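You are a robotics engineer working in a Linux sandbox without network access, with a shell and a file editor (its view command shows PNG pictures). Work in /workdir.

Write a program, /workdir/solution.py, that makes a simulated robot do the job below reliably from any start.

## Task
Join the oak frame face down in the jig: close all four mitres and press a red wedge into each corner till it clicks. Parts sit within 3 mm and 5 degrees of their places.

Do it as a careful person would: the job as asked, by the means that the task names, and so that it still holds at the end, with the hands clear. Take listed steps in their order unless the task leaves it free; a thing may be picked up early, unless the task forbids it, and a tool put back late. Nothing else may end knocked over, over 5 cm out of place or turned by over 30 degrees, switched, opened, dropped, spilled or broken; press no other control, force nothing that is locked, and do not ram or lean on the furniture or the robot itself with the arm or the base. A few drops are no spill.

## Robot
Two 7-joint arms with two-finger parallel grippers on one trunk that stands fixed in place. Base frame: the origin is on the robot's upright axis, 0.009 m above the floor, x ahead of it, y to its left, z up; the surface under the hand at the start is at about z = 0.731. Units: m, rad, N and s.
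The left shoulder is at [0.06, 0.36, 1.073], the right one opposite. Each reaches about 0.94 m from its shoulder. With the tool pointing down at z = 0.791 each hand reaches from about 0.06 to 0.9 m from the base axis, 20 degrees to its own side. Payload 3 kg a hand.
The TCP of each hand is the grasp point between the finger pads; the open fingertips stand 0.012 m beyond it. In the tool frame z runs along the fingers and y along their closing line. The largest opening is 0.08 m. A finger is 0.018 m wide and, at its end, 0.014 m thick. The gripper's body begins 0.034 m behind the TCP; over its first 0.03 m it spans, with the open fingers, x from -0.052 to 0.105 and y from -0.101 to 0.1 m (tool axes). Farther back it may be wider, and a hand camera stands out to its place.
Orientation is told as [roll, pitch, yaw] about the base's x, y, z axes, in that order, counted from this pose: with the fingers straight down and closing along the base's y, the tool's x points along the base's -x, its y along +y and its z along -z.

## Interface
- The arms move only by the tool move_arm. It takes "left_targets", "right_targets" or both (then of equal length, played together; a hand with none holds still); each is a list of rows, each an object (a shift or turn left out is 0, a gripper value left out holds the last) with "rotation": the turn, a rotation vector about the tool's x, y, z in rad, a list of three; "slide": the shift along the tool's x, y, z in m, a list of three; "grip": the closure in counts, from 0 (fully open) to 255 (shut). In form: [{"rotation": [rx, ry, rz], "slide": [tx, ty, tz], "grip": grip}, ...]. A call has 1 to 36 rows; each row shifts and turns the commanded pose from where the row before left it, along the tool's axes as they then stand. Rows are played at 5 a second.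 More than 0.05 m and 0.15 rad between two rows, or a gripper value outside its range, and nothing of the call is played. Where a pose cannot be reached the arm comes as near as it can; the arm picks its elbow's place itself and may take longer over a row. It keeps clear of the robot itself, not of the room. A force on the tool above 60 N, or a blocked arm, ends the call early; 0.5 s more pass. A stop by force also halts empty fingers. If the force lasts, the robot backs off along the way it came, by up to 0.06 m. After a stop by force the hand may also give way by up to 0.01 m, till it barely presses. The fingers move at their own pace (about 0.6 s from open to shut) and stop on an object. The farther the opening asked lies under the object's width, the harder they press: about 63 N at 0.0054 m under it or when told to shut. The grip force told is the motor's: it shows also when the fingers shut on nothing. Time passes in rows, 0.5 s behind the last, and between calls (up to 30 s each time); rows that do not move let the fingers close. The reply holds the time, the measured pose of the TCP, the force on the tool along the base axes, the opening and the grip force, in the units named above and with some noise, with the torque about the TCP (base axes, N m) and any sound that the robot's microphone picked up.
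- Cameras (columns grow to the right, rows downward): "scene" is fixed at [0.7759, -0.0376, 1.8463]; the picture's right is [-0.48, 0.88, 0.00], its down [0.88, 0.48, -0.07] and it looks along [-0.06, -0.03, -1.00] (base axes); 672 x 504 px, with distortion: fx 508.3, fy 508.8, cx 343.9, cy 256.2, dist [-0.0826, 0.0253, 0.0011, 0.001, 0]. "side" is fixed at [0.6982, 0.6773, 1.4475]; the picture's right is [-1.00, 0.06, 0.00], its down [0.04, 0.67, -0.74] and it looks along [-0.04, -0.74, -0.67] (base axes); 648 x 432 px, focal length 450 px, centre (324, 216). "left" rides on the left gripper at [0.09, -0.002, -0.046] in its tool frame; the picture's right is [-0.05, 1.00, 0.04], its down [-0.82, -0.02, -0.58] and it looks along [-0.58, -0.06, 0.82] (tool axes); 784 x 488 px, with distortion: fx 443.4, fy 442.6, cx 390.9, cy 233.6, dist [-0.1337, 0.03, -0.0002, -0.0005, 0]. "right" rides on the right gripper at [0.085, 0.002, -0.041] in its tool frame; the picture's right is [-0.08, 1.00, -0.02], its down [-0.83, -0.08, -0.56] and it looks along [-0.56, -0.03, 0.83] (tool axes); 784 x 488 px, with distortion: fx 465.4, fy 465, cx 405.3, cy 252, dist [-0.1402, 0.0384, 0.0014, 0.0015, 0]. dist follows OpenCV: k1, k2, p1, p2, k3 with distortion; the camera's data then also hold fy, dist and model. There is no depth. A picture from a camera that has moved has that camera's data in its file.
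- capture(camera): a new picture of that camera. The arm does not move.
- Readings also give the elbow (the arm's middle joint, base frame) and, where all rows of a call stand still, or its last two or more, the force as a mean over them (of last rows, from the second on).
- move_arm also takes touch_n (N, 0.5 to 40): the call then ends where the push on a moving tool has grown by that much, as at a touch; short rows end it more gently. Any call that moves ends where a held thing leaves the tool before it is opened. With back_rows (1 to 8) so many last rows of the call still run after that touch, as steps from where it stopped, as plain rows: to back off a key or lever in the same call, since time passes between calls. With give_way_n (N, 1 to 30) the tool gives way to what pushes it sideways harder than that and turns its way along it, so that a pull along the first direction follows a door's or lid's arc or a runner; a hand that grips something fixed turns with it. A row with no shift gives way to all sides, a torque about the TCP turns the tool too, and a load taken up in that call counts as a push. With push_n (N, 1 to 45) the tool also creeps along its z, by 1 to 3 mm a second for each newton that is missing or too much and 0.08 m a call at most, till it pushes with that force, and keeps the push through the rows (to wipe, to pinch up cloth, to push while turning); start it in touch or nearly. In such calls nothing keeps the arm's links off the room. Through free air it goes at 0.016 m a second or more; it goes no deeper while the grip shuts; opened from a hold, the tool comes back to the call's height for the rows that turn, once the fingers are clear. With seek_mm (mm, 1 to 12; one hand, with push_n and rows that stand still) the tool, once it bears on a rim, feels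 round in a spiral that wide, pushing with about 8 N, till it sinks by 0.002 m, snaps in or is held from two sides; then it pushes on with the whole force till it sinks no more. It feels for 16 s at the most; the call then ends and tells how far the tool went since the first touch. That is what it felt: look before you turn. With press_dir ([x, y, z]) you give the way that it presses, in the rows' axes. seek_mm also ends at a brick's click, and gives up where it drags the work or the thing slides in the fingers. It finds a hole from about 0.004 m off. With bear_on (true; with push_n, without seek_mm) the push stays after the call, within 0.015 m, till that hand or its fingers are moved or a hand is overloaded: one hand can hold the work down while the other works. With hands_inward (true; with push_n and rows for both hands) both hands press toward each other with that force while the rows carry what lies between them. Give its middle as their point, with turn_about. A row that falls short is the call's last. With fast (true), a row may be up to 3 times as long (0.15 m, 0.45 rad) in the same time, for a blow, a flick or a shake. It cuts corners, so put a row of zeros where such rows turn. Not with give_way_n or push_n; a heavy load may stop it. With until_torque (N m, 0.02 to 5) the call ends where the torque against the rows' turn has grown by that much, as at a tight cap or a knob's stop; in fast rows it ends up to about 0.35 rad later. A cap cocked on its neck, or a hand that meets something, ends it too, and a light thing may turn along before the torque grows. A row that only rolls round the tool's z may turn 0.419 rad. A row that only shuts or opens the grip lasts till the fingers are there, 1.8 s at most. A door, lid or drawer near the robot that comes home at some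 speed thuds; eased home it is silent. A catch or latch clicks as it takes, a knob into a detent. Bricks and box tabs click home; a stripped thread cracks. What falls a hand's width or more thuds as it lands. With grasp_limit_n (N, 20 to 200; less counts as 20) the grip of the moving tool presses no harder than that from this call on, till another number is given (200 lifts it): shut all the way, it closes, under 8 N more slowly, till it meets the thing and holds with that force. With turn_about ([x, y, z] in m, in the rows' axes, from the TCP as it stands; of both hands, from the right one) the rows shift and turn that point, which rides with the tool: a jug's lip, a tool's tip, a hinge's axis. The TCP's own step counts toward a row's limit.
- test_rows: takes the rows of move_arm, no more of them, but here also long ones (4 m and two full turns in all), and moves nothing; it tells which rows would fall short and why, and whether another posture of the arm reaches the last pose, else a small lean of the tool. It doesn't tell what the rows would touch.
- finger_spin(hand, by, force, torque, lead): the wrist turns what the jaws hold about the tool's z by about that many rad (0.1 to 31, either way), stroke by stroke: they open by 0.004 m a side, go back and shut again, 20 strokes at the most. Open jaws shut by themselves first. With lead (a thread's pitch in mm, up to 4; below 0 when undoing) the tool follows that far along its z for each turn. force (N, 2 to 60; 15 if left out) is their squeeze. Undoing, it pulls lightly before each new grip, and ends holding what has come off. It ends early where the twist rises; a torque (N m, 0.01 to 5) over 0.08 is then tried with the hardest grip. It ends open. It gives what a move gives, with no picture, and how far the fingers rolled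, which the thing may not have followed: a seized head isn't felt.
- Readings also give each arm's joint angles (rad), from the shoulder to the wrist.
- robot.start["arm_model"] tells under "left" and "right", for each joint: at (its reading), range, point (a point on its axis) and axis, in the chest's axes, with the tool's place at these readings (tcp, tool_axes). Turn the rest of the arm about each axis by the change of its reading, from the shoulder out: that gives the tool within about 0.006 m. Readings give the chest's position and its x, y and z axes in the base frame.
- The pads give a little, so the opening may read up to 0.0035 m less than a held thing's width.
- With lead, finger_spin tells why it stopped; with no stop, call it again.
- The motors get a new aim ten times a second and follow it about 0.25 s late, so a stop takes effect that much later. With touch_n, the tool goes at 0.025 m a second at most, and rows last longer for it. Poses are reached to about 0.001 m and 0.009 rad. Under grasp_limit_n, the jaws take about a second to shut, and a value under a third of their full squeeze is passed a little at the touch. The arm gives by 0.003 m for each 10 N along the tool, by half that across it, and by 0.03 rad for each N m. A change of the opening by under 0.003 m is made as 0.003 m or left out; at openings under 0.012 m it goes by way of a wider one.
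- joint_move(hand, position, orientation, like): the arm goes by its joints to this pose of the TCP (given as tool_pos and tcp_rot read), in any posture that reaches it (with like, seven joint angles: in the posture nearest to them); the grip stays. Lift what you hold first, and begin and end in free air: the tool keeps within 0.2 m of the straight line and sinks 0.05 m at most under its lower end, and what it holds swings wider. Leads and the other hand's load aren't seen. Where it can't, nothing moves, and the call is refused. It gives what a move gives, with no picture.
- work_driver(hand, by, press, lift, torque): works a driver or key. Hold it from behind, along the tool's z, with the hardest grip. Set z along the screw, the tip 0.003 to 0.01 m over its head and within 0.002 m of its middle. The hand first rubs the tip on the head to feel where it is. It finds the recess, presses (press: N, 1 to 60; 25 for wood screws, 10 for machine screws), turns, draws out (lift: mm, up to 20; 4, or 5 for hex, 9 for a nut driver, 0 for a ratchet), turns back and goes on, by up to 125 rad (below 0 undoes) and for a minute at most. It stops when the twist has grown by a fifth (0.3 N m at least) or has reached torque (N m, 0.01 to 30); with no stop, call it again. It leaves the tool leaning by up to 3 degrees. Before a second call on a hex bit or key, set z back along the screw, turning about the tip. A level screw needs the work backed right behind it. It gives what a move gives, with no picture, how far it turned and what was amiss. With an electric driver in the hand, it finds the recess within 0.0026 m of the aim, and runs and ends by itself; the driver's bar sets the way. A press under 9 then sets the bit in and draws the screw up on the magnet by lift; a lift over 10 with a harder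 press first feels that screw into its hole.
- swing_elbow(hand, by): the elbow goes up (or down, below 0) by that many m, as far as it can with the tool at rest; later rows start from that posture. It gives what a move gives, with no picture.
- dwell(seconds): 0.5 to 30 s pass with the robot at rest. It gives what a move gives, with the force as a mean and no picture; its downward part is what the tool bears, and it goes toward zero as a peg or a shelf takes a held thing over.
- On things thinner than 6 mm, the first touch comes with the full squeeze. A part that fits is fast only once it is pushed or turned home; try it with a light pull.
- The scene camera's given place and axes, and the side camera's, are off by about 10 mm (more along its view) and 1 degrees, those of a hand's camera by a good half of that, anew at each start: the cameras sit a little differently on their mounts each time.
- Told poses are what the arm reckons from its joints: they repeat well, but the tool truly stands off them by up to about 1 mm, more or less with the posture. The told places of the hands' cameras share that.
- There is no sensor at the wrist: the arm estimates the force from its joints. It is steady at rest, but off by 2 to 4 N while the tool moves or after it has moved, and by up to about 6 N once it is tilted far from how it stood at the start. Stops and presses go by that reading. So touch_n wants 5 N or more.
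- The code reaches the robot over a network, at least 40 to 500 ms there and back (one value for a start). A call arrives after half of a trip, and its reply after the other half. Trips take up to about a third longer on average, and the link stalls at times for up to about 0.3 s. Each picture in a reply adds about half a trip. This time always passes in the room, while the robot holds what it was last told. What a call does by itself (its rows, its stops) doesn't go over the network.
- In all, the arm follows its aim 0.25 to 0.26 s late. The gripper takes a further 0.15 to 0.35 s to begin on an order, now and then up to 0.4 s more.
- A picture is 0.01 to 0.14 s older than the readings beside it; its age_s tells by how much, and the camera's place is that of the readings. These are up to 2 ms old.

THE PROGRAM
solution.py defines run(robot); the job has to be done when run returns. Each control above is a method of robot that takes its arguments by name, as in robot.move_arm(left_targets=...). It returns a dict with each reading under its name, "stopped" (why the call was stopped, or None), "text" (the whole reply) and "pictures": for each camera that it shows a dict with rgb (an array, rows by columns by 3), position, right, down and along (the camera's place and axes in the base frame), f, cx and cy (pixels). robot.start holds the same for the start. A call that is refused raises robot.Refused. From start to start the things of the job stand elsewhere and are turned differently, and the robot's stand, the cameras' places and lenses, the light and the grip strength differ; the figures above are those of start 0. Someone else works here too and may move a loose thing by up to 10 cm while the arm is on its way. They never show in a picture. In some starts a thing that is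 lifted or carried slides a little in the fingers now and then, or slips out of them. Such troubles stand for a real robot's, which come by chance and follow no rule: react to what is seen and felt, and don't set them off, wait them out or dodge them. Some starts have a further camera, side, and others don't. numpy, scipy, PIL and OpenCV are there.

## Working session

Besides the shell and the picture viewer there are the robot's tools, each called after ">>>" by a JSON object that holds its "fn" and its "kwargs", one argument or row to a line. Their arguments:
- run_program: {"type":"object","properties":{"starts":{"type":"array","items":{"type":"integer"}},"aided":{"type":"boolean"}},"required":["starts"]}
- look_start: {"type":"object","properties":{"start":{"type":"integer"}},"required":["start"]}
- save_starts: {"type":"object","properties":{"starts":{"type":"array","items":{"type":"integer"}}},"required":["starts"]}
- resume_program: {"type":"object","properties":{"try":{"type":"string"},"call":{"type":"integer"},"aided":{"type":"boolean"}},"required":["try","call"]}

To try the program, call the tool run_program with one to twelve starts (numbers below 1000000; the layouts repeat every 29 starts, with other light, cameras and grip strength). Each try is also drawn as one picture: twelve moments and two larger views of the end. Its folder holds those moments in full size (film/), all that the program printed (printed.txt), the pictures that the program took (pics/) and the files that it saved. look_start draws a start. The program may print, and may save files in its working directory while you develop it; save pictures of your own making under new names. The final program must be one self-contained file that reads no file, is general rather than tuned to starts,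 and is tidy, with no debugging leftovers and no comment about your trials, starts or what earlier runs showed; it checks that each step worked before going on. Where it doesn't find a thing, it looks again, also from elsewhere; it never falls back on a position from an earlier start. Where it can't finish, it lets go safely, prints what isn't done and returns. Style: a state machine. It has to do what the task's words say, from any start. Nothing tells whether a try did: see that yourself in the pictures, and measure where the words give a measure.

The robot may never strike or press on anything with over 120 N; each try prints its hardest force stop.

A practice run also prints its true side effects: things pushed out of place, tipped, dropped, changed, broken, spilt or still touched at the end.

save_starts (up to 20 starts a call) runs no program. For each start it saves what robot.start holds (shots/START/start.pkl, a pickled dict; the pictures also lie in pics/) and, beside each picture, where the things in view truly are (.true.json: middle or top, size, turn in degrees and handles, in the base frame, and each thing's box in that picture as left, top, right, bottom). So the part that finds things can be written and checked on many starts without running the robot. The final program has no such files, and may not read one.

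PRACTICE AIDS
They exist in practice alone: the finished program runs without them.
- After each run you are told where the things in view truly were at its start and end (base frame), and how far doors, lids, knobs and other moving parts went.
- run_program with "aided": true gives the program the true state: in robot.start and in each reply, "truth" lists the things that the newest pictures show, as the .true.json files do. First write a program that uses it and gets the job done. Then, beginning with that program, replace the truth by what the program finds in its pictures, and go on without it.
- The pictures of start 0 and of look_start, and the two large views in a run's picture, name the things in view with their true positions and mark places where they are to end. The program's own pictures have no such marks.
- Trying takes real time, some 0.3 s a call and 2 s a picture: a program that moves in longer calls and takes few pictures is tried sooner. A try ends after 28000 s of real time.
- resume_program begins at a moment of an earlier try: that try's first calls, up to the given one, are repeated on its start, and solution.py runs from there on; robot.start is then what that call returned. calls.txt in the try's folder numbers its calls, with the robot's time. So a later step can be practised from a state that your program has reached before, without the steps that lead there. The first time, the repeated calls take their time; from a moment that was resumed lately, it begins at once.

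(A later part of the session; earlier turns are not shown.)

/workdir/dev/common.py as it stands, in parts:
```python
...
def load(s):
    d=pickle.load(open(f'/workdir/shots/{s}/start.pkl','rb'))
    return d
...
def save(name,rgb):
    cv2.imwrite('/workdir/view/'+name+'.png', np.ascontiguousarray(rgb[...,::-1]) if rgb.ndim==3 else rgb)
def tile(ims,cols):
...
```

```bash
cd /workdir && ls -la . src dev && cat src/10_geometry.py src/20_view.py
```

```text
.:
total 40
drwxr-xr-x  9 agent agent 4096 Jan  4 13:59 .
drwxr-xr-x 22 root  root  4096 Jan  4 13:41 ..
drwxr-xr-x  2 agent agent 4096 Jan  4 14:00 dev
drwxr-xr-x  2 agent agent 4096 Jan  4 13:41 pics
drwxr-xr-x  6 agent agent 4096 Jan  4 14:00 runs
drwxr-xr-x 51 agent agent 4096 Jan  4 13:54 shots
-rw-r--r--  1 agent agent 3418 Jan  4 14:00 solution.py
drwxr-xr-x  2 agent agent 4096 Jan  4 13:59 src
drwxr-xr-x  3 agent agent 4096 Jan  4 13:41 start0
drwxr-xr-x  2 agent agent 4096 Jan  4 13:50 view

dev:
total 56
drwxr-xr-x 2 agent agent 4096 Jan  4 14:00 .
drwxr-xr-x 9 agent agent 4096 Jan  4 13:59 ..
-rw-r--r-- 1 agent agent 2223 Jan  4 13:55 base.py
-rw-r--r-- 1 agent agent  378 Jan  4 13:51 cal0.pkl
-rw-r--r-- 1 agent agent 5697 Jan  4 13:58 cal1.pkl
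-rw-r--r-- 1 agent agent 2321 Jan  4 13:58 cal1.py
-rw-r--r-- 1 agent agent  701 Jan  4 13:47 common.py
-rw-r--r-- 1 agent agent 1377 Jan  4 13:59 lib.py
-rw-r--r-- 1 agent agent 1111 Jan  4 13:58 meas.py
-rw-r--r-- 1 agent agent  866 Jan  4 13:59 t1.py
-rw-r--r-- 1 agent agent 1359 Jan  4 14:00 t2.py
-rw-r--r-- 1 agent agent 4748 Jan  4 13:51 vis0.py

src:
total 24
drwxr-xr-x 2 agent agent 4096 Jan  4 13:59 .
drwxr-xr-x 9 agent agent 4096 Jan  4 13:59 ..
-rw-r--r-- 1 agent agent 6123 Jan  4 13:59 10_geometry.py
-rw-r--r-- 1 agent agent 7771 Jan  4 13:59 20_view.py
"""Join the oak frame in its jig: lay in the four mitred sides, then press a wedge into each corner."""
import itertools

import cv2
import numpy as np
from scipy import ndimage
from scipy.optimize import least_squares
from scipy.spatial.transform import Rotation

MM = 0.001
X, Y, Z = np.eye(3)


# ---------------------------------------------------------------- geometry

def turn(vector):
    return Rotation.from_rotvec(vector).as_matrix()


def rotvec(matrix):
    return Rotation.from_matrix(matrix).as_rotvec()


def norm(vector):
    return np.linalg.norm(vector, axis=-1)


def unit(vector):
    return vector / np.maximum(norm(vector), 1e-12)[..., None]


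def heading(vector):
    return np.arctan2(vector[1], vector[0])


def wrap(angle):
    return (angle + np.pi) % (2 * np.pi) - np.pi


def lattice(*axes):
    return np.stack(np.meshgrid(*axes, indexing="ij"), -1).astype(float)


class Pose:
    """A place p and axes R. Poses chain with @; calling one maps points out of its frame."""

    def __init__(self, p=np.zeros(3), R=np.eye(3)):
        self.p, self.R = np.array(p, float), R

    def __matmul__(self, other):
        return Pose(self(other.p), self.R @ other.R)

    def __call__(self, points):
        return points @ self.R.T + self.p

    def local(self, points):
        return (points - self.p) @ self.R

    def inverse(self):
        return Pose(-self.p @ self.R, self.R.T)

    def moved(self, shift, spin=np.zeros(3)):
        return Pose(self.p + shift, turn(spin) @ self.R)


class Shape:
    """A solid made of upright prisms on one floor, given in mm at nominal size."""

    CELL = 0.2 * MM

    def __init__(self, name, floor, prisms, spacing):
        self.name, self.floor = name, floor * MM
        self.prisms = [(np.array(outline, float) * MM, top * MM) for outline, top in prisms]
        self.corners = np.array([[*xy, z] for outline, top in self.prisms
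                                 for xy in outline for z in (self.floor, top)])
        self.half = abs(self.corners).max(0)
        self.origin = -self.half[:2] - MM
        self.tops = np.full(np.ceil(-2 * self.origin / self.CELL).astype(int), -1, np.float32)
        for outline, top in self.prisms:
            cells = np.round((outline - self.origin)[:, ::-1] / self.CELL * 16).astype(np.int32)
            cv2.fillPoly(self.tops, [cells], top, shift=4)
        self.points, self.tangents, self.outward = self.sample_edges(spacing * MM)

    def holds(self, points):
        cells = np.round((points[..., :2] - self.origin) / self.CELL).astype(int)
        cells = np.clip(cells, 0, np.array(self.tops.shape) - 1)
        return (points[..., 2] > self.floor) & (points[..., 2] < self.tops[cells[..., 0], cells[..., 1]])

    def sample_edges(self, spacing):
        """Points on the convex edges, with the edge's direction and the way out of the solid."""
        points, tangents = [], []
        for outline, top in self.prisms:
            for a, b in zip(outline, np.roll(outline, -1, 0)):
                for start, end in np.array([[[*a, top], [*b, top]], [[*a, self.floor], [*b, self.floor]],
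                                            [[*a, self.floor], [*a, top]]]):
                    length = norm(end - start)
                    count = max(2, round(min(length / spacing, 2.5 * np.sqrt(length / spacing))))
                    points += [start + (end - start) * (k + 1) / (count + 1) for k in range(count)]
                    tangents += [unit(end - start)] * count
        points, tangents = np.array(points), np.array(tangents)
        across = unit(np.cross(tangents, [0.3, 0.5, 0.8]))
        angles = np.linspace(0, 2 * np.pi, 24, endpoint=False)[:, None, None]
        ring = np.cos(angles) * across + np.sin(angles) * np.cross(tangents, across)
        inside = self.holds(points + MM * ring)
        convex = (inside.mean(0) < 0.4) & inside.any(0)
        return points[convex], tangents[convex], -unit((ring * inside[..., None]).sum(0))[convex]


def rectangle(x0, x1, y0, y1):
    return [(x0, y0), (x1, y0), (x1, y1), (x0, y1)]


def mirrored(outline):
    return list(outline) + [(-x, y) for x, y in reversed(outline)]


def side_shape(name, length):
    """A side face down: x along it, its outer face at -y, the rabbet at +y, a pocket in each mitre."""
    end = length / 2
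    mouth, along, inward = np.array([end - 15, -3]), unit(np.array([-1, 1])), unit(np.array([-1, -1]))
    pocket = [mouth + a * along + b * inward for a, b in ((-4.25, 0), (-6.7, 10.2), (6.7, 10.2), (4.25, 0))]
    tip, heel = (end, -18), (end - 36, 18)
    return Shape(name, -11, [(mirrored([tip, heel]), -2), (mirrored([tip, *pocket, heel]), -1),
                             (mirrored([tip, *pocket, (end - 29.3, 11.3)]), 11)], 2.5)


def jig_shape():
    """The plate with two bars at each corner; the origin is in the plate's upper face."""
    bars = [(np.array(bar) * signs, 12) for signs in itertools.product((1, -1), repeat=2)
            for bar in (rectangle(65, 122.3, 87.3, 97.3), rectangle(112.3, 122.3, 45.3, 85.4))]
    return Shape("jig", -14, [(rectangle(-130, 130, -105, 105), 0)] + bars, 6)


LONG, SHORT, JIG = side_shape("long side", 220), side_shape("short side", 170), jig_shape()
WEDGE = Shape("wedge", -6.5, [([(10, -6.5), (10, 6.5), (0, 4), (-10, 6.5), (-10, -6.5), (0, -4)], 6.5)], 2)


class Thing:
    """A shape at a pose and a scale; support is the share of its edges that the pictures confirmed."""

    def __init__(self, shape, pose, scale, support=0.0):
        self.shape, self.pose, self.scale, self.support = shape, pose, scale, support

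    def at(self, pose):
        return Thing(self.shape, pose, self.scale, self.support)

    def place(self, points):
        return self.pose(points * self.scale)

    def holds(self, points):
        return self.shape.holds(self.pose.local(points) / self.scale)

    @property
    def half(self):
        return self.shape.half * self.scale

    @property
    def foot(self):
        return self.place(self.shape.corners)[:, 2].min()

    @property
    def top(self):
        return self.place(self.shape.corners)[:, 2].max()


# ---------------------------------------------------------------- pictures

class View:
    """A picture with its lens and the camera's pose: as told, and as corrected."""

    def __init__(self, picture, correction=Pose()):
        self.rgb = np.asarray(picture["rgb"], np.float32)
        self.size = np.array(self.rgb.shape[1::-1])
        axes = np.column_stack([picture[key] for key in ("right", "down", "along")])
        self.told = Pose(picture["position"], turn(rotvec(axes)))
        self.pose = self.told @ correction
        self.focal = np.array([picture["f"], picture.get("fy", picture["f"])])
        self.centre = np.array([picture["cx"], picture["cy"]])
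        self.dist = np.array(picture.get("dist", np.zeros(5)), float)
        self.open = np.ones(self.rgb.shape[:2], np.uint8)

    def distort(self, xy):
        k1, k2, p1, p2, k3 = self.dist
        x, y = xy[..., 0], xy[..., 1]
        r = np.minimum(x * x + y * y, 2.0)
        gain = 1 + r * (k1 + r * (k2 + r * k3))
        return np.stack([x * gain + 2 * p1 * x * y + p2 * (r + 2 * x * x),
                         y * gain + 2 * p2 * x * y + p1 * (r + 2 * y * y)], -1)

    def project(self, points):
        q = self.pose.local(points)
        xy = np.clip(q[..., :2] / np.maximum(q[..., 2:], 1e-6), -4, 4)
        return self.distort(xy) * self.focal + self.centre

    def rays(self, pixels):
        """Directions in the camera's own axes."""
        target = (np.asarray(pixels, float) - self.centre) / self.focal
        xy = target.copy()
        for _ in range(15):
            xy += target - self.distort(xy)
        return np.concatenate([xy, np.ones_like(xy[..., :1])], -1)

    def hit(self, pixels, height):
        ray = self.rays(pixels) @ self.pose.R.T
        return self.pose.p + ray * (height - self.pose.p[2]) / np.minimum(ray[..., 2:], -1e-3)

    def shows(self, pixels, margin=3):
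        cells = np.clip(np.round(pixels), 0, self.size - 1).astype(int)
        framed = ((pixels >= margin) & (pixels < self.size - 1 - margin)).all(-1)
        return framed & (self.open[cells[..., 1], cells[..., 0]] > 0)

    def cover(self, points):
        """Rule out the part of the picture that a convex body hides."""
        cv2.fillConvexPoly(self.open, cv2.convexHull(self.project(points).astype(np.int32)), 0)

    def sample(self, pixels, image=None):
        return cv2.remap(self.rgb if image is None else image, pixels.astype(np.float32), None,
                         cv2.INTER_CUBIC, borderMode=cv2.BORDER_REPLICATE)

    def from_above(self, points):
        """The colours at a lattice of points, and which of them are in the picture."""
        pixels = self.project(points)
        return np.maximum(self.sample(pixels), 0), self.shows(pixels)


class Edges:
    """Colour steps in the pictures, searched across those edges of a thing that should be in sight."""

    STEP = 0.5

    def __init__(self, thing, views, reach, others=()):
        self.offsets = np.arange(-reach, reach + 0.1, self.STEP)
        scans = [self.scan(thing, view, others) for view in views]
        self.slopes, contrast = (np.concatenate(part) for part in zip(*scans))
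        self.share = len(contrast) / len(thing.shape.points) / len(views)
        before, here, after = contrast[:, :-2], contrast[:, 1:-1], contrast[:, 2:]
        peak = (here > before) & (here >= after)
        shift = (after - before) / np.maximum(2 * (2 * here - before - after), 1e-9)
        self.places = self.offsets[1:-1] + self.STEP * shift * peak
        self.weights = peak * here ** 2 / (here ** 2 + 0.06 ** 2)

    def scan(self, thing, view, others):
        points = thing.place(thing.shape.points)
        pixels = view.project(points)
        sight = points + thing.shape.outward @ thing.pose.R.T * 0.3 * MM
        sight = sight + np.geomspace(0.7 * MM, 0.06, 20)[:, None, None] * unit(view.pose.p - points)
        seen = view.shows(pixels)
        for body in (thing, *others):
            seen &= ~body.holds(sight).any(0)
        if not seen.any():
            return np.zeros((0, 7)), np.zeros((0, len(self.offsets)))
        points, pixels = points[seen], pixels[seen]
        motion = np.stack([view.project(points + 1e-4 * axis) - pixels for axis in (X, Y, Z)], -1) / 1e-4
        along = unit(np.einsum("nij,nj->ni", motion, thing.shape.tangents[seen] @ thing.pose.R.T))
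        across = along[:, ::-1] * [1, -1]
        slope, lever = np.einsum("nij,ni->nj", motion, across), points - thing.pose.p
        line = pixels[:, None] + self.offsets[:, None] * across[:, None]
        colour = np.mean([view.sample(line + k * along[:, None]) for k in (-1.2, 0, 1.2)], 0)
        step = ndimage.gaussian_filter1d(colour, 1.2, 1, order=1, mode="nearest") / self.STEP
        step /= ndimage.gaussian_filter1d(colour, 12, 1, mode="nearest") + 25
        light = step.mean(-1)
        contrast = np.sqrt(light ** 2 + 4 * step.var(-1)) * view.shows(line, 0)
        return np.column_stack([slope, np.cross(lever, slope), (slope * lever).sum(1)]), contrast

    def nearness(self, shifts, blur):
        return self.weights * np.exp(-0.5 * ((self.places - shifts[:, None]) / blur) ** 2)

    def support(self, change=np.zeros(7), blur=0.9):
        return self.nearness(self.slopes @ change, blur).max(1).sum() / (len(self.slopes) + 8)

    def best_changes(self, spread, count):
        """Of many trial changes of pose, those that lay the most edges on colour steps."""
        table = np.stack([self.nearness(np.full(len(self.slopes), at), 1.8).max(1) for at in self.offsets], 1)
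        trials = np.random.default_rng(0).normal(size=(1500, 7)) * spread
        cells = np.round((trials @ self.slopes.T - self.offsets[0]) / self.STEP).astype(int)
        scores = table[np.arange(len(table)), np.clip(cells, 0, table.shape[1] - 1)].sum(1)
        return trials[np.argsort(-scores)[:count]]

    def settle(self, change, spread, drift, blurs):
        """Draw the edges onto the steps near them; spread weighs against leaving the first guess."""
        scaled = self.slopes * spread
        for blur in blurs:
            near = self.nearness(self.slopes @ change, blur) ** 2
            total = near.sum(1) + 1e-9
            weight = total / (total + 0.15) / blur ** 2
            target = (near * self.places).sum(1) / total + self.slopes @ drift
            normal = scaled.T @ (scaled * weight[:, None]) + np.eye(7)
            change = np.linalg.solve(normal, scaled.T @ (weight * target)) * spread - drift
        return change


def spread(level, height, tilt, yaw, scale=0.0):
    """How far a guess may be off: along x, y, z in mm, about them in degrees, and in scale."""
    return np.array([level * MM, level * MM, height * MM, *np.radians([tilt, tilt, yaw]), scale])


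def fit(thing, views, doubt, others=(), search=True):
    """The thing moved so that its edges lie on those in the pictures."""
    drift = np.zeros(7)
    zoom = max(view.focal[0] / norm(view.pose.p - thing.pose.p) for view in views)
    wide = int(np.clip(2.5 * zoom * (norm(doubt[:3]) + doubt[5] * thing.half[0]), 6, 50))
    for reach in ((wide, 6, 5, 4) if search else (6, 5, 4)):
        edges = Edges(thing, views, reach, others)
        if len(edges.slopes) < 12:
            return Thing(thing.shape, thing.pose, thing.scale)
        starts = [np.zeros(7), *(edges.best_changes(doubt, 6) if search else ())]
        blurs = np.geomspace(3.5 if search else reach / 2.5, 1.1, 10)
        change = max((edges.settle(start, doubt, drift, blurs) for start in starts), key=edges.support)
        drift += change
        thing = Thing(thing.shape, thing.pose.moved(change[:3], change[3:6]), thing.scale * (1 + change[6]),
                      edges.support(change))
        search = False
    return thing
```

```bash
cd /workdir && cat dev/base.py dev/vis0.py dev/lib.py dev/common.py dev/t2.py; cat solution.py | tail -60
```

```text
import numpy as np, pickle, time
from scipy.spatial.transform import Rotation as Rot
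R0=np.diag([-1.,1,-1])
def Rz(a): return Rot.from_rotvec([0,0,a]).as_matrix()
def Rv(v): return Rot.from_rotvec(v).as_matrix()
class Bot:
    def __init__(s,robot):
        s.r=robot; s.last=robot.start; s.cmd={h:s.pose(h) for h in ('left','right')}; s.log=[]
    def pose(s,h,d=None):
        d=d or s.last
        return np.array(d[h+'_tool_pos']),Rot.from_euler('xyz',d[h+'_tcp_rot']).as_matrix()@R0
    def go(s,h,p,R=None,grip=None,step=0.045,hold=0,sync=False,**kw):
        p0,Ra=s.pose(h) if sync else s.cmd[h]
        R=Ra if R is None else R; p=np.array(p,float)
        rv=Rot.from_matrix(Ra.T@R).as_rotvec()
        n=int(max(1,np.ceil(np.linalg.norm(p-p0)/step),np.ceil(np.linalg.norm(rv)/0.14)))
        rows=[]
        for i in range(n):
            Ri=Ra@Rv(rv*i/n)
            row={'rotation':(rv/n).tolist(),'slide':(Ri.T@(p-p0)/n).tolist()}
            if grip is not None: row['grip']=int(grip)
            rows.append(row)
        rows+=[{'slide':[0,0,0]}]*hold
        for i in range(0,len(rows),36):
            t=time.time()
            s.last=s.r.move_arm(**{h+'_targets':rows[i:i+36]},**kw)
        s.cmd[h]=(p,R)
        q,Rq=s.pose(h)
        print(h,'t',s.last['t'],'pos',q,'err',np.round((q-p)*1000,1),np.round(Rot.from_matrix(Rq@R.T).as_rotvec(),3),'F',s.last[h+'_contact_force'],'gap',s.last[h+'_finger_gap'],s.last[h+'_finger_force'],s.last['stopped'],{k:v for k,v in s.last.items() if k not in s.r.start and 'allow' not in k and ('mean' not in k or h in k)})
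        if s.last['stopped'] or any('reach' in k for k in s.last): s.cmd[h]=s.pose(h)
        return s.last
    def snap(s,cam,tag=''):
        d=s.r.capture(camera=cam)
        d=dict(d); d['tag']=tag; d['cam']=cam; d['read']={k:v for k,v in s.last.items() if k not in('pictures','truth')}
        s.log.append(d); return d
    def dump(s,name='log.pkl'):
        pickle.dump(s.log,open(name,'wb'))
    def aim(s,h,target,dist,yaw,tilt=0.0):
        pic=s.r.start['pictures'][h]; p,R=s.pose(h,s.r.start)
        c=R.T@(pic['position']-p); a=R.T@pic['along']
        Rt=Rz(yaw)@R0@Rv([0,tilt,0])
        return np.array(target)-Rt@(c+a*dist),Rt
from common import *
from scipy.spatial.transform import Rotation as Rot
from scipy.optimize import least_squares
def Rv(v): return Rot.from_rotvec(v).as_matrix()
def Rz(a): return Rv([0,0,a])
class View:
    def __init__(s,p,fix=np.zeros(6)):
        s.rgb=p['rgb']; s.p0=np.array(p['position'],float)
        s.R0=Rot.from_matrix(np.column_stack([p['right'],p['down'],p['along']])).as_matrix()
        s.f=np.array([p['f'],p.get('fy',p['f'])]); s.c=np.array([p['cx'],p['cy']]); s.dist=np.array(p.get('dist',np.zeros(5)),float)
        s.set(fix)
    def set(s,fix):
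        s.p=s.p0+s.R0@fix[:3]; s.R=s.R0@Rv(fix[3:6])
    def distort(s,x,y):
        k1,k2,p1,p2,k3=s.dist; r=np.minimum(x*x+y*y,2.5); g=1+r*(k1+r*(k2+r*k3))
        return x*g+2*p1*x*y+p2*(r+2*x*x), y*g+p1*(r+2*y*y)+2*p2*x*y
    def project(s,P):
        q=(np.asarray(P)-s.p)@s.R; z=np.maximum(q[...,2],1e-3)
        return np.stack(s.distort(q[...,0]/z,q[...,1]/z),-1)*s.f+s.c
    def local(s,uv):
        t=(np.asarray(uv,float)-s.c)/s.f; q=t.copy()
        for _ in range(25): q+=t-np.stack(s.distort(q[...,0],q[...,1]),-1)
        return np.concatenate([q,np.ones(q.shape[:-1]+(1,))],-1)
    def hit(s,uv,z):
        d=s.local(uv)@s.R.T
        return s.p+d*((z-s.p[2])/d[...,2:])
    def rect(s,z,o,res,n,yaw=0,img=None):
        i,j=np.mgrid[:n[0],:n[1]]
        P=np.stack([(i-(n[0]-1)/2)*res,(j-(n[1]-1)/2)*res,0*i],-1)@Rz(yaw).T+[o[0],o[1],z]
        uv=s.project(P).astype(np.float32)
        return cv2.remap(s.rgb if img is None else img,uv[...,0],uv[...,1],cv2.INTER_CUBIC),uv
def matches(views,z,o,search,res=.0007,n=(700,700),half=14):
    ims=[]
    for v in views:
        im,uv=v.rect(z,o,res,n)
        h,w=v.rgb.shape[:2]
        ok=(uv[...,0]>2)&(uv[...,0]<w-3)&(uv[...,1]>2)&(uv[...,1]<h*.78)
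        f=im.astype(np.float32)+8
        ok&=cv2.blur(f[...,0]/f[...,2],(5,5))>1.2
        g=np.log(f.sum(-1))
        g=cv2.GaussianBlur(g,(0,0),1.0)-cv2.GaussianBlur(g,(0,0),4)
        ok=cv2.erode(ok.astype(np.uint8),np.ones((2*half+9,)*2,np.uint8))
        m=half+search+1; ok[:m]=0;ok[-m:]=0;ok[:,:m]=0;ok[:,-m:]=0
        ims.append((g,ok,uv))
    out=[]
    for a in range(len(views)):
        for b in range(a+1,len(views)):
            ga,oka,uva=ims[a]; gb,okb,uvb=ims[b]
            pts=cv2.goodFeaturesToTrack(ga,60,.01,14,mask=oka&okb,blockSize=5)
            if pts is None: continue
            for x,y in pts[:,0].astype(int):
                r=cv2.matchTemplate(gb[y-half-search:y+half+search+1,x-half-search:x+half+search+1],ga[y-half:y+half+1,x-half:x+half+1],cv2.TM_CCOEFF_NORMED)
                _,m,_,(j,i)=cv2.minMaxLoc(r)
                if m<.75 or min(i,j)<1 or max(i,j)>=2*search: continue
                q=r[i-1:i+2,j-1:j+2].astype(float)
                gr=np.array([q[1,2]-q[1,0],q[2,1]-q[0,1]])/2
                hxy=(q[2,2]+q[0,0]-q[0,2]-q[2,0])/4
                H=np.array([[q[1,2]+q[1,0]-2*q[1,1],hxy],[hxy,q[2,1]+q[0,1]-2*q[1,1]]])
                if np.linalg.eigvalsh(-H)[0]<.02: continue
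                d=np.linalg.solve(-H,gr)
                if abs(d).max()>1: continue
                X=(x+j-search+d[0],y+i-search+d[1])
                ub=[cv2.getRectSubPix(np.ascontiguousarray(uvb[int(X[1])-2:int(X[1])+4,int(X[0])-2:int(X[0])+4,k]),(1,1),(X[0]-int(X[0])+2,X[1]-int(X[1])+2))[0,0] for k in (0,1)]
                out.append((a,b,*uva[y,x],*ub))
    return np.array(out)
def calib(views,z,o,verbose=True):
    x=np.r_[np.zeros(6),z]
    for search,sc in ((30,.002),(5,.0004)):
        M=matches(views,x[6],o,search)
        A=M[:,0].astype(int);B=M[:,1].astype(int)
        la=views[0].local(M[:,2:4]); lb=views[0].local(M[:,4:6])
        P0=np.array([v.p0 for v in views]); R0=np.array([v.R0 for v in views])
        def res(x):
            P=P0+R0@x[:3]; R=R0@Rv(x[3:6])
            def hit(I,l):
                d=np.einsum('nij,nj->ni',R[I],l); return P[I,:2]+d[:,:2]*((x[6]-P[I,2])/d[:,2])[:,None]
            return (hit(A,la)-hit(B,lb)).ravel()
        r=least_squares(res,x,loss='cauchy',f_scale=sc,x_scale=.01); x=r.x
        for v in views: v.set(x)
        e=res(x).reshape(-1,2)
        if verbose: print(len(M),np.round(x*1000,2),'med',np.median(np.linalg.norm(e,axis=1))*1000)
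    if verbose:
        for a in range(len(views)):
            print(a,' '.join('%5.2f,%5.2f'%tuple(np.median(e[(A==a)&(B==b)],0)*1000) if ((A==a)&(B==b)).sum()>5 else '     -     ' for b in range(len(views))))
    return x,M
if __name__=='__main__':
    L=pickle.load(open('../runs/003_start0/log.pkl','rb'))
    V=[View(d['pictures'][d['cam']]) for d in L]
    xr,_=calib(V[:8],.74,(.7,-.06))
    xl,_=calib(V[8:13],.74,(.7,-.06))
    xl2,_=calib(V[13:23],.74,(.78,.25))
    pickle.dump((xr,xl,xl2),open('cal0.pkl','wb'))
import glob
from common import *
np.set_printoptions(suppress=True,linewidth=200,precision=2)
for _f in sorted(glob.glob('/workdir/src/[0-9]*.py')): exec(compile(open(_f).read(),_f,'exec'))
def draw(view,things,zoom=2,crop=None,col=(0,255,255)):
    im=cv2.resize(np.clip(view.rgb,0,255).astype(np.uint8),None,fx=zoom,fy=zoom,interpolation=cv2.INTER_CUBIC)
    for t in things:
        P=t.place(t.shape.points)
        sight=P+t.shape.outward@t.pose.R.T*.3*MM
        sight=sight+np.geomspace(.7*MM,.06,20)[:,None,None]*unit(view.pose.p-P)
        uv=(view.project(P[~t.holds(sight).any(0)])+.5)*zoom-.5
        for u in uv: cv2.circle(im,tuple(np.round(u*16).astype(int)),14,col,-1,cv2.LINE_AA,4)
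    if crop is not None:
        c=(view.project(crop[0])*zoom).astype(int); r=crop[1]
        im=cv2.getRectSubPix(im,(2*r,2*r),(float(c[0]),float(c[1])))
    return im
def desc(t): return '%s p=%s rpy=%s s=%.4f sup=%.2f'%(t.shape.name,t.pose.p*1000,Rotation.from_matrix(t.pose.R).as_euler('xyz',degrees=True),t.scale,t.support)
def from_truth(t,scale):
    n=t['name']; yaw=np.radians(t['yaw'])
    if 'jig' in n: return Thing(JIG,Pose(np.array(t['centre'])+[0,0,.001],turn(Z*yaw)),scale)
    if 'wedge' in n: return Thing(WEDGE,Pose(t['centre'],turn(Z*(yaw+np.pi/4))),scale)
    if 'oak' in n: return Thing(LONG if 'long' in n else SHORT,Pose(t['centre'],turn(Z*yaw)),scale)
import pickle, json, glob, os, numpy as np, cv2
def load(s):
    d=pickle.load(open(f'/workdir/shots/{s}/start.pkl','rb'))
    return d
def truth(s,cam='scene'):
    return json.load(open(f'/workdir/shots/{s}/pics/000_{cam}.true.json'))['things']
def save(name,rgb):
    cv2.imwrite('/workdir/view/'+name+'.png', np.ascontiguousarray(rgb[...,::-1]) if rgb.ndim==3 else rgb)
def tile(ims,cols):
    h=max(i.shape[0] for i in ims); w=max(i.shape[1] for i in ims)
    rows=(len(ims)+cols-1)//cols
    out=np.zeros((rows*h,cols*w,3),np.uint8)
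    for k,i in enumerate(ims):
        if i.ndim==2: i=np.dstack([i]*3)
        out[k//cols*h:k//cols*h+i.shape[0],k%cols*w:k%cols*w+i.shape[1]]=i
    return out
from t1 import *
import copy
def per_edge(th,V,scale):
    th.scale=scale
    f=fit(th,V,spread(2,2,.01,2))
    sh=f.shape; groups={}
    for i,(p,t) in enumerate(zip(sh.points,sh.tangents)):
        key=tuple(np.round((p-(p@t)*t)*1e4).astype(int))+tuple(np.round(t,2))+tuple(np.sign(p[:2]+1e-5)*(1 if sh is JIG else 0))
        groups.setdefault(key,[]).append(i)
    F=[fit(f,[v],spread(.3,.01,.01,.05),search=False) for v in V]
    print(desc(f))
    for key,I in groups.items():
        s2=copy.copy(sh); s2.points,s2.tangents,s2.outward=sh.points[I],sh.tangents[I],sh.outward[I]
        A=[];b=[]
        for v,g in zip(V,F):
            e=Edges(Thing(s2,g.pose,g.scale),[v],5)
            if not len(e.slopes): continue
            n=e.nearness(np.zeros(len(e.slopes)),2.); k=n.argmax(1); ok=n.max(1)>.25
            A+=list((e.slopes[:,:3]@g.pose.R)[ok]); b+=list(e.places[np.arange(len(k)),k][ok])
        if len(b)<14: continue
        m=sh.points[I].mean(0)*1000
        if sh is JIG and (m[0]>0 or m[1]<0): continue
        A=np.array(A)/1000;b=np.array(b)
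        r=least_squares(lambda x:np.r_[A@x-b,x*.5],np.zeros(3),loss='cauchy',f_scale=.5)
        print('  ',m,sh.tangents[I[0]],len(b),'off',r.x)
per_edge(T[0],views('right',['jig','corner']),.991)
per_edge(T[2],views('left',['side','end']),.991)
per_edge(T[7],views('left',['wedge']),.991)
        d=d or s.last
        return np.array(d[h+'_tool_pos']),Rot.from_euler('xyz',d[h+'_tcp_rot']).as_matrix()@R0
    def go(s,h,p,R=None,grip=None,step=0.045,hold=0,sync=False,**kw):
        p0,Ra=s.pose(h) if sync else s.cmd[h]
        R=Ra if R is None else R; p=np.array(p,float)
        rv=Rot.from_matrix(Ra.T@R).as_rotvec()
        n=int(max(1,np.ceil(np.linalg.norm(p-p0)/step),np.ceil(np.linalg.norm(rv)/0.14)))
        rows=[]
        for i in range(n):
            Ri=Ra@Rv(rv*i/n)
            row={'rotation':(rv/n).tolist(),'slide':(Ri.T@(p-p0)/n).tolist()}
            if grip is not None: row['grip']=int(grip)
            rows.append(row)
        rows+=[{'slide':[0,0,0]}]*hold
        for i in range(0,len(rows),36):
            t=time.time()
            s.last=s.r.move_arm(**{h+'_targets':rows[i:i+36]},**kw)
        s.cmd[h]=(p,R)
        q,Rq=s.pose(h)
        print(h,'t',s.last['t'],'pos',q,'err',np.round((q-p)*1000,1),np.round(Rot.from_matrix(Rq@R.T).as_rotvec(),3),'F',s.last[h+'_contact_force'],'gap',s.last[h+'_finger_gap'],s.last[h+'_finger_force'],s.last['stopped'],{k:v for k,v in s.last.items() if k not in s.r.start and 'allow' not in k and ('mean' not in k or h in k)})
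        if s.last['stopped'] or any('reach' in k for k in s.last): s.cmd[h]=s.pose(h)
        return s.last
    def snap(s,cam,tag=''):
        d=s.r.capture(camera=cam)
        d=dict(d); d['tag']=tag; d['cam']=cam; d['read']={k:v for k,v in s.last.items() if k not in('pictures','truth')}
        s.log.append(d); return d
    def dump(s,name='log.pkl'):
        pickle.dump(s.log,open(name,'wb'))
    def aim(s,h,target,dist,yaw,tilt=0.0):
        pic=s.r.start['pictures'][h]; p,R=s.pose(h,s.r.start)
        c=R.T@(pic['position']-p); a=R.T@pic['along']
        Rt=Rz(yaw)@R0@Rv([0,tilt,0])
        return np.array(target)-Rt@(c+a*dist),Rt
def run(robot):
    b=Bot(robot); h='right'
    p=np.array([.6,-.2,.85]); b.go(h,p,R0,hold=2)
    cur=np.zeros(3); rot=np.zeros(3)
    def mv(t,hold=0,n=1,r=(0,0,0),**kw):
        nonlocal cur
        t=np.array(t,float)
        d=robot.move_arm(right_targets=[{'slide':(R0@(t-cur)/1000/n).tolist(),'rotation':(np.array(r)/n).tolist()}]*n+[{'slide':[0,0,0]}]*hold,**kw); cur=t
        print(t,'at',np.round((np.array(d['right_tool_pos'])-p)*1000,1),'err',np.round((np.array(d['right_tool_pos'])-p)*1000-t,1),d['right_tcp_rot'])
    print('same aim from above')
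    for i in range(6): mv([0,0,5]); mv([0,0,0])
    print('hold')
    for i in range(3): mv([0,0,0],hold=5)
    print('slow')
    for i in range(4): mv([0,0,5],n=12); mv([0,0,0],n=12)
    print('creep z')
    for i in range(16): mv([0,0,-.25*i])
    print('creep x')
    for i in range(16): mv([.25*i,0,-3.75])
    print('back x')
    for i in range(15,5,-1): mv([.25*i,0,-3.75])
    print('touch')
    for i in range(4): mv([0,0,5],touch_n=8); mv([0,0,0],touch_n=8)
    print('creep rot')
    for i in range(10): mv([0,0,0],r=(0,0,.003))
    print('giveway')
    for i in range(3): mv([0,0,5],give_way_n=8); mv([0,0,0],give_way_n=8)
```

View /workdir/start0/pics/000_scene.png

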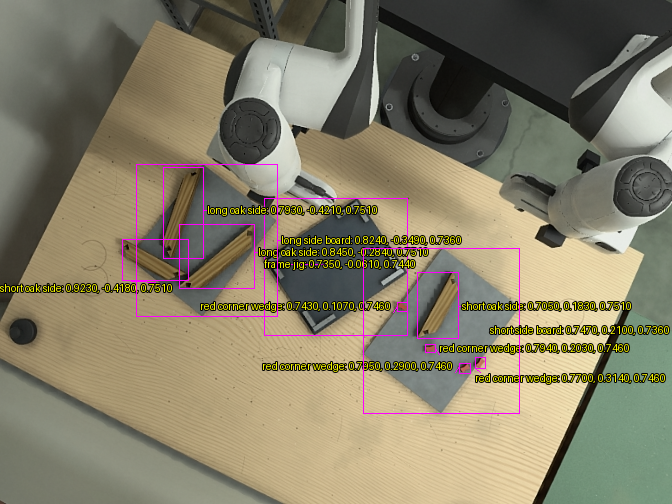

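```bash
cd /workdir && ls -t view | head -30; cat dev/t1.py; cat shots/4/pics/000_scene.true.json | head -150; python -c "
import pickle
d=pickle.load(open('shots/4/start.pkl','rb'))
print(d.keys()); print(d['arm_model']); print(d['text'])"
```

```text
a.png
b.png
c.png
from lib import *
import time
C=pickle.load(open('cal1.pkl','rb'))
L=pickle.load(open('../runs/005_start35/log.pkl','rb'))
def views(h,tags):
    x=C[35,h,'plain']; return [View(d['pictures'][h],Pose(x[:3],turn(x[3:6]))) for d in L if d['cam']==h and d['tag'] in tags]
T=[from_truth(t,.992) for t in truth(35)]
print([len(s.points) for s in (JIG,LONG,SHORT,WEDGE)])
ims=[]
if __name__=='__main__':
  for th,V in ((T[0],views('right',['jig','corner'])),(T[0],views('left',['jig'])),(T[2],views('left',['side','end'])),(T[7],views('left',['wedge']))):
    t=time.time(); f=fit(th,V,spread(2,2,1,2,.02)); print(desc(th),'\n',desc(f),time.time()-t)
    for v in V: print('    ',desc(fit(f.at(f.pose.moved([.003,-.002,0],[0,0,.03])),[v],spread(3,.01,.01,2))))
    ims+=[draw(v,[f],2 if th.shape is not WEDGE else 6,(f.pose.p,480)) for v in V[:1]]
  save('a',tile(ims,2))
{"time_s": 0.0, "things": [{"name": "frame jig", "centre": [0.611, -0.04, 0.761], "size": [0.244, 0.197, 0.024], "yaw": -4.0, "tilt": 0, "foot_top_z": [0.749, 0.773], "box": [319, 190, 426, 314]}, {"name": "long oak side", "centre": [0.515, 0.294, 0.769], "size": [0.207, 0.034, 0.021], "yaw": 1.0, "tilt": 0, "foot_top_z": [0.758, 0.779], "box": [490, 131, 526, 223]}, {"name": "short oak side", "centre": [0.698, -0.287, 0.769], "size": [0.16, 0.034, 0.021], "yaw": -171.0, "tilt": 0, "foot_top_z": [0.759, 0.779], "box": [255, 278, 291, 347]}, {"name": "long oak side", "centre": [0.557, 0.203, 0.769], "size": [0.207, 0.034, 0.021], "yaw": 29.0, "tilt": 0, "foot_top_z":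 [0.758, 0.779], "box": [472, 190, 504, 242]}, {"name": "short oak side", "centre": [0.753, -0.391, 0.769], "size": [0.16, 0.034, 0.021], "yaw": 6.0, "tilt": 0, "foot_top_z": [0.759, 0.779], "box": [209, 318, 243, 389]}, {"name": "red corner wedge", "centre": [0.555, -0.223, 0.765], "size": [0.022, 0.022, 0.012], "yaw": 153.0, "tilt": 0, "foot_top_z": [0.759, 0.771], "box": [280, 240, 289, 250]}, {"name": "red corner wedge", "centre": [0.707, -0.234, 0.765], "size": [0.022, 0.022, 0.012], "yaw": -64.0, "tilt": 0, "foot_top_z": [0.759, 0.771], "box": [292, 309, 299, 318]}, {"name": "red corner wedge", "centre": [0.56, -0.354, 0.765], "size": [0.022, 0.022, 0.012], "yaw": -142.0, "tilt": 0, "foot_top_z": [0.759, 0.771], "box": [222, 257, 232, 264]}, {"name": "red corner wedge", "centre": [0.541, -0.444, 0.765], "size": [0.022, 0.022, 0.012], "yaw": -137.0, "tilt": 0, "foot_top_z": [0.759, 0.771], "box": [180, 258, 190, 265]}, {"name": "long side board", "centre": [0.555, 0.277, 0.754], "size": [0.194, 0.264, 0.009], "yaw": -98.0, "tilt": 0, "foot_top_z": [0.749, 0.758], "box": [464, 133, 555, 258]}, {"name": "short side board", "centre": [0.658, -0.342, 0.754], "size": [0.231, 0.281, 0.01], "yaw": -92.0, "tilt": 0, "foot_top_z": [0.749, 0.759], "box": [180, 230, 306, 376]}]}dict_keys(['stopped', 'text', 't', 'left_tool_pos', 'left_tcp_rot', 'left_contact_force', 'left_ft_torque', 'left_finger_gap', 'left_finger_force', 'left_joint angles', 'left_elbow', 'right_tool_pos', 'right_tcp_rot', 'right_contact_force', 'right_ft_torque', 'right_finger_gap', 'right_finger_force', 'right_joint angles', 'right_elbow', 'chest position', 'chest axes', 'pictures', 'arm_model'])
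{'left': {'at': [0.46618, 0.28763, 0.09634, 1.85406, -0.03246, 1.00095, 0.57596], 'range': [[-2.86234, 2.86234], [-1.72788, 1.72788], [-2.86234, 2.86234], [0.10472, 3.03687], [-2.86234, 2.86234], [-0.57596, 3.12414], [-3.64774, 2.07694]], 'point': [[0.06, 0.36, 0.0], [0.06, 0.36, 0.0], [0.1401, 0.3197, 0.303], [0.2069, 0.2772, 0.2797], [0.5168, 0.0791, 0.1421], [0.5168, 0.0791, 0.1421], [0.5907, 0.0312, 0.0351]], 'axis': [[0.0, 0.0, -1.0], [0.4494, 0.8933, 0.0], [-0.2534, 0.1275, -0.9589], [0.5297, 0.8478, -0.0273], [-0.7063, 0.4587, 0.5392], [0.5447, 0.8386, 0.0001], [-0.0003, 0.0001, 1.0]], 'slides': [False, False, False, False, False, False, False], 'tcp': [0.5907, 0.0312, -0.0649], 'tool_axes': [[-1.0, 0.0, -0.0003], [0.0, 1.0, -0.0001], [0.0003, -0.0001, -1.0]]}, 'right': {'at': [-0.10542, -0.67597, 0.07767, 2.86793, 0.05952, 0.94911, -0.07959], 'range': [[-2.86234, 2.86234], [-1.72788, 1.72788], [-2.86234, 2.86234], [0.10472, 3.03687], [-2.86234, 2.86234], [-0.57596, 3.12414], [-3.64774, 2.07694]], 'point': [[0.06, -0.36, 0.0], [0.06, -0.36, 0.0], [-0.1366, -0.3392, 0.2465], [-0.0721, -0.3396, 0.298], [0.2872, -0.3633, 0.1412], [0.2872, -0.3633, 0.1412], [0.3749, -0.3703, 0.0342]], 'axis': [[0.0, 0.0, 1.0], [0.1051, 0.9945, 0.0], [-0.6222, 0.0658, 0.7801], [0.0446, 0.9978, -0.0485], [0.8102, -0.0646, -0.5826], [0.0793, 0.9969, -0.0002], [-0.0001, -0.0002, -1.0]], 'slides': [False, False, False, False, False, False, False], 'tcp': [0.3749, -0.3703, -0.0658], 'tool_axes': [[-1.0, -0.0001, 0.0001], [-0.0001, 1.0, -0.0002], [-0.0001, -0.0002, -1.0]]}}
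t: 0.0
left_tool_pos: [0.5906, 0.0314, 1.008]
left_tcp_rot: [0.0, 0.0, 0.0]
left_contact_force: [0.0, 0.0, 0.0]
left_ft_torque: [0.0, 0.0, 0.0]
left_finger_gap: 0.0801
left_finger_force: 0.1
left_joint angles: [0.466, 0.288, 0.096, 1.854, -0.033, 1.002, 0.576]
left_elbow: [0.207, 0.277, 1.3529]
right_tool_pos: [0.375, -0.3702, 1.0071]
right_tcp_rot: [0.0, 0.0, 0.0]
right_contact_force: [0.0, 0.0, 0.0]
right_ft_torque: [0.0, 0.0, 0.0]
right_finger_gap: 0.0801
right_finger_force: 0.1
right_joint angles: [-0.105, -0.675, 0.077, 2.868, 0.059, 0.949, -0.08]
right_elbow: [-0.0719, -0.3398, 1.3709]
chest position: [0.0002, -0.0001, 1.073]
chest axes: [[1.0, 0.0004, 0.0], [-0.0004, 1.0, 0.0], [0.0, 0.0, 1.0]]
```

```bash
cd /workdir/dev && python -c "
from common import *
L=pickle.load(open('../runs/005_start35/log.pkl','rb'))
print([(i,d['cam'],d['tag']) for i,d in enumerate(L)])
ims=[]
for tag in ('jig','corner','side','end','wedge'):
    k=[d for d in L if d['tag']==tag]
    ims.append(k[0]['pictures'][k[0]['cam']]['rgb'])
ims.append(k[2]['pictures'][k[0]['cam']]['rgb'])
save('re',tile(ims,2))
"
```

```text
[(0, 'scene', ''), (1, 'right', 'jig'), (2, 'right', 'jig'), (3, 'right', 'jig'), (4, 'right', 'jig'), (5, 'right', 'jig'), (6, 'right', 'jig'), (7, 'right', 'jig'), (8, 'right', 'jig'), (9, 'right', 'jigagain'), (10, 'right', 'near'), (11, 'right', 'near'), (12, 'right', 'near'), (13, 'right', 'near'), (14, 'right', 'near'), (15, 'right', 'near'), (16, 'right', 'touch'), (17, 'right', 'corner'), (18, 'right', 'corner'), (19, 'right', 'corner'), (20, 'right', 'corner'), (21, 'right', 'corner'), (22, 'right', 'corner'), (23, 'left', 'jig'), (24, 'left', 'jig'), (25, 'left', 'jig'), (26, 'left', 'jig'), (27, 'left', 'jig'), (28, 'left', 'jig'), (29, 'left', 'jig'), (30, 'left',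 'jig'), (31, 'left', 'jigagain'), (32, 'left', 'near'), (33, 'left', 'near'), (34, 'left', 'near'), (35, 'left', 'near'), (36, 'left', 'near'), (37, 'left', 'near'), (38, 'left', 'touch'), (39, 'left', 'side'), (40, 'left', 'side'), (41, 'left', 'side'), (42, 'left', 'side'), (43, 'left', 'side'), (44, 'left', 'end'), (45, 'left', 'end'), (46, 'left', 'end'), (47, 'left', 'end'), (48, 'left', 'end'), (49, 'left', 'wedge'), (50, 'left', 'wedge'), (51, 'left', 'wedge'), (52, 'left', 'wedge'), (53, 'left', 'wedge'), (54, 'left', 'wedge'), (55, 'right', 'finger'), (56, 'right', 'finger'), (57, 'right', 'finger'), (58, 'right', 'finger')]
```

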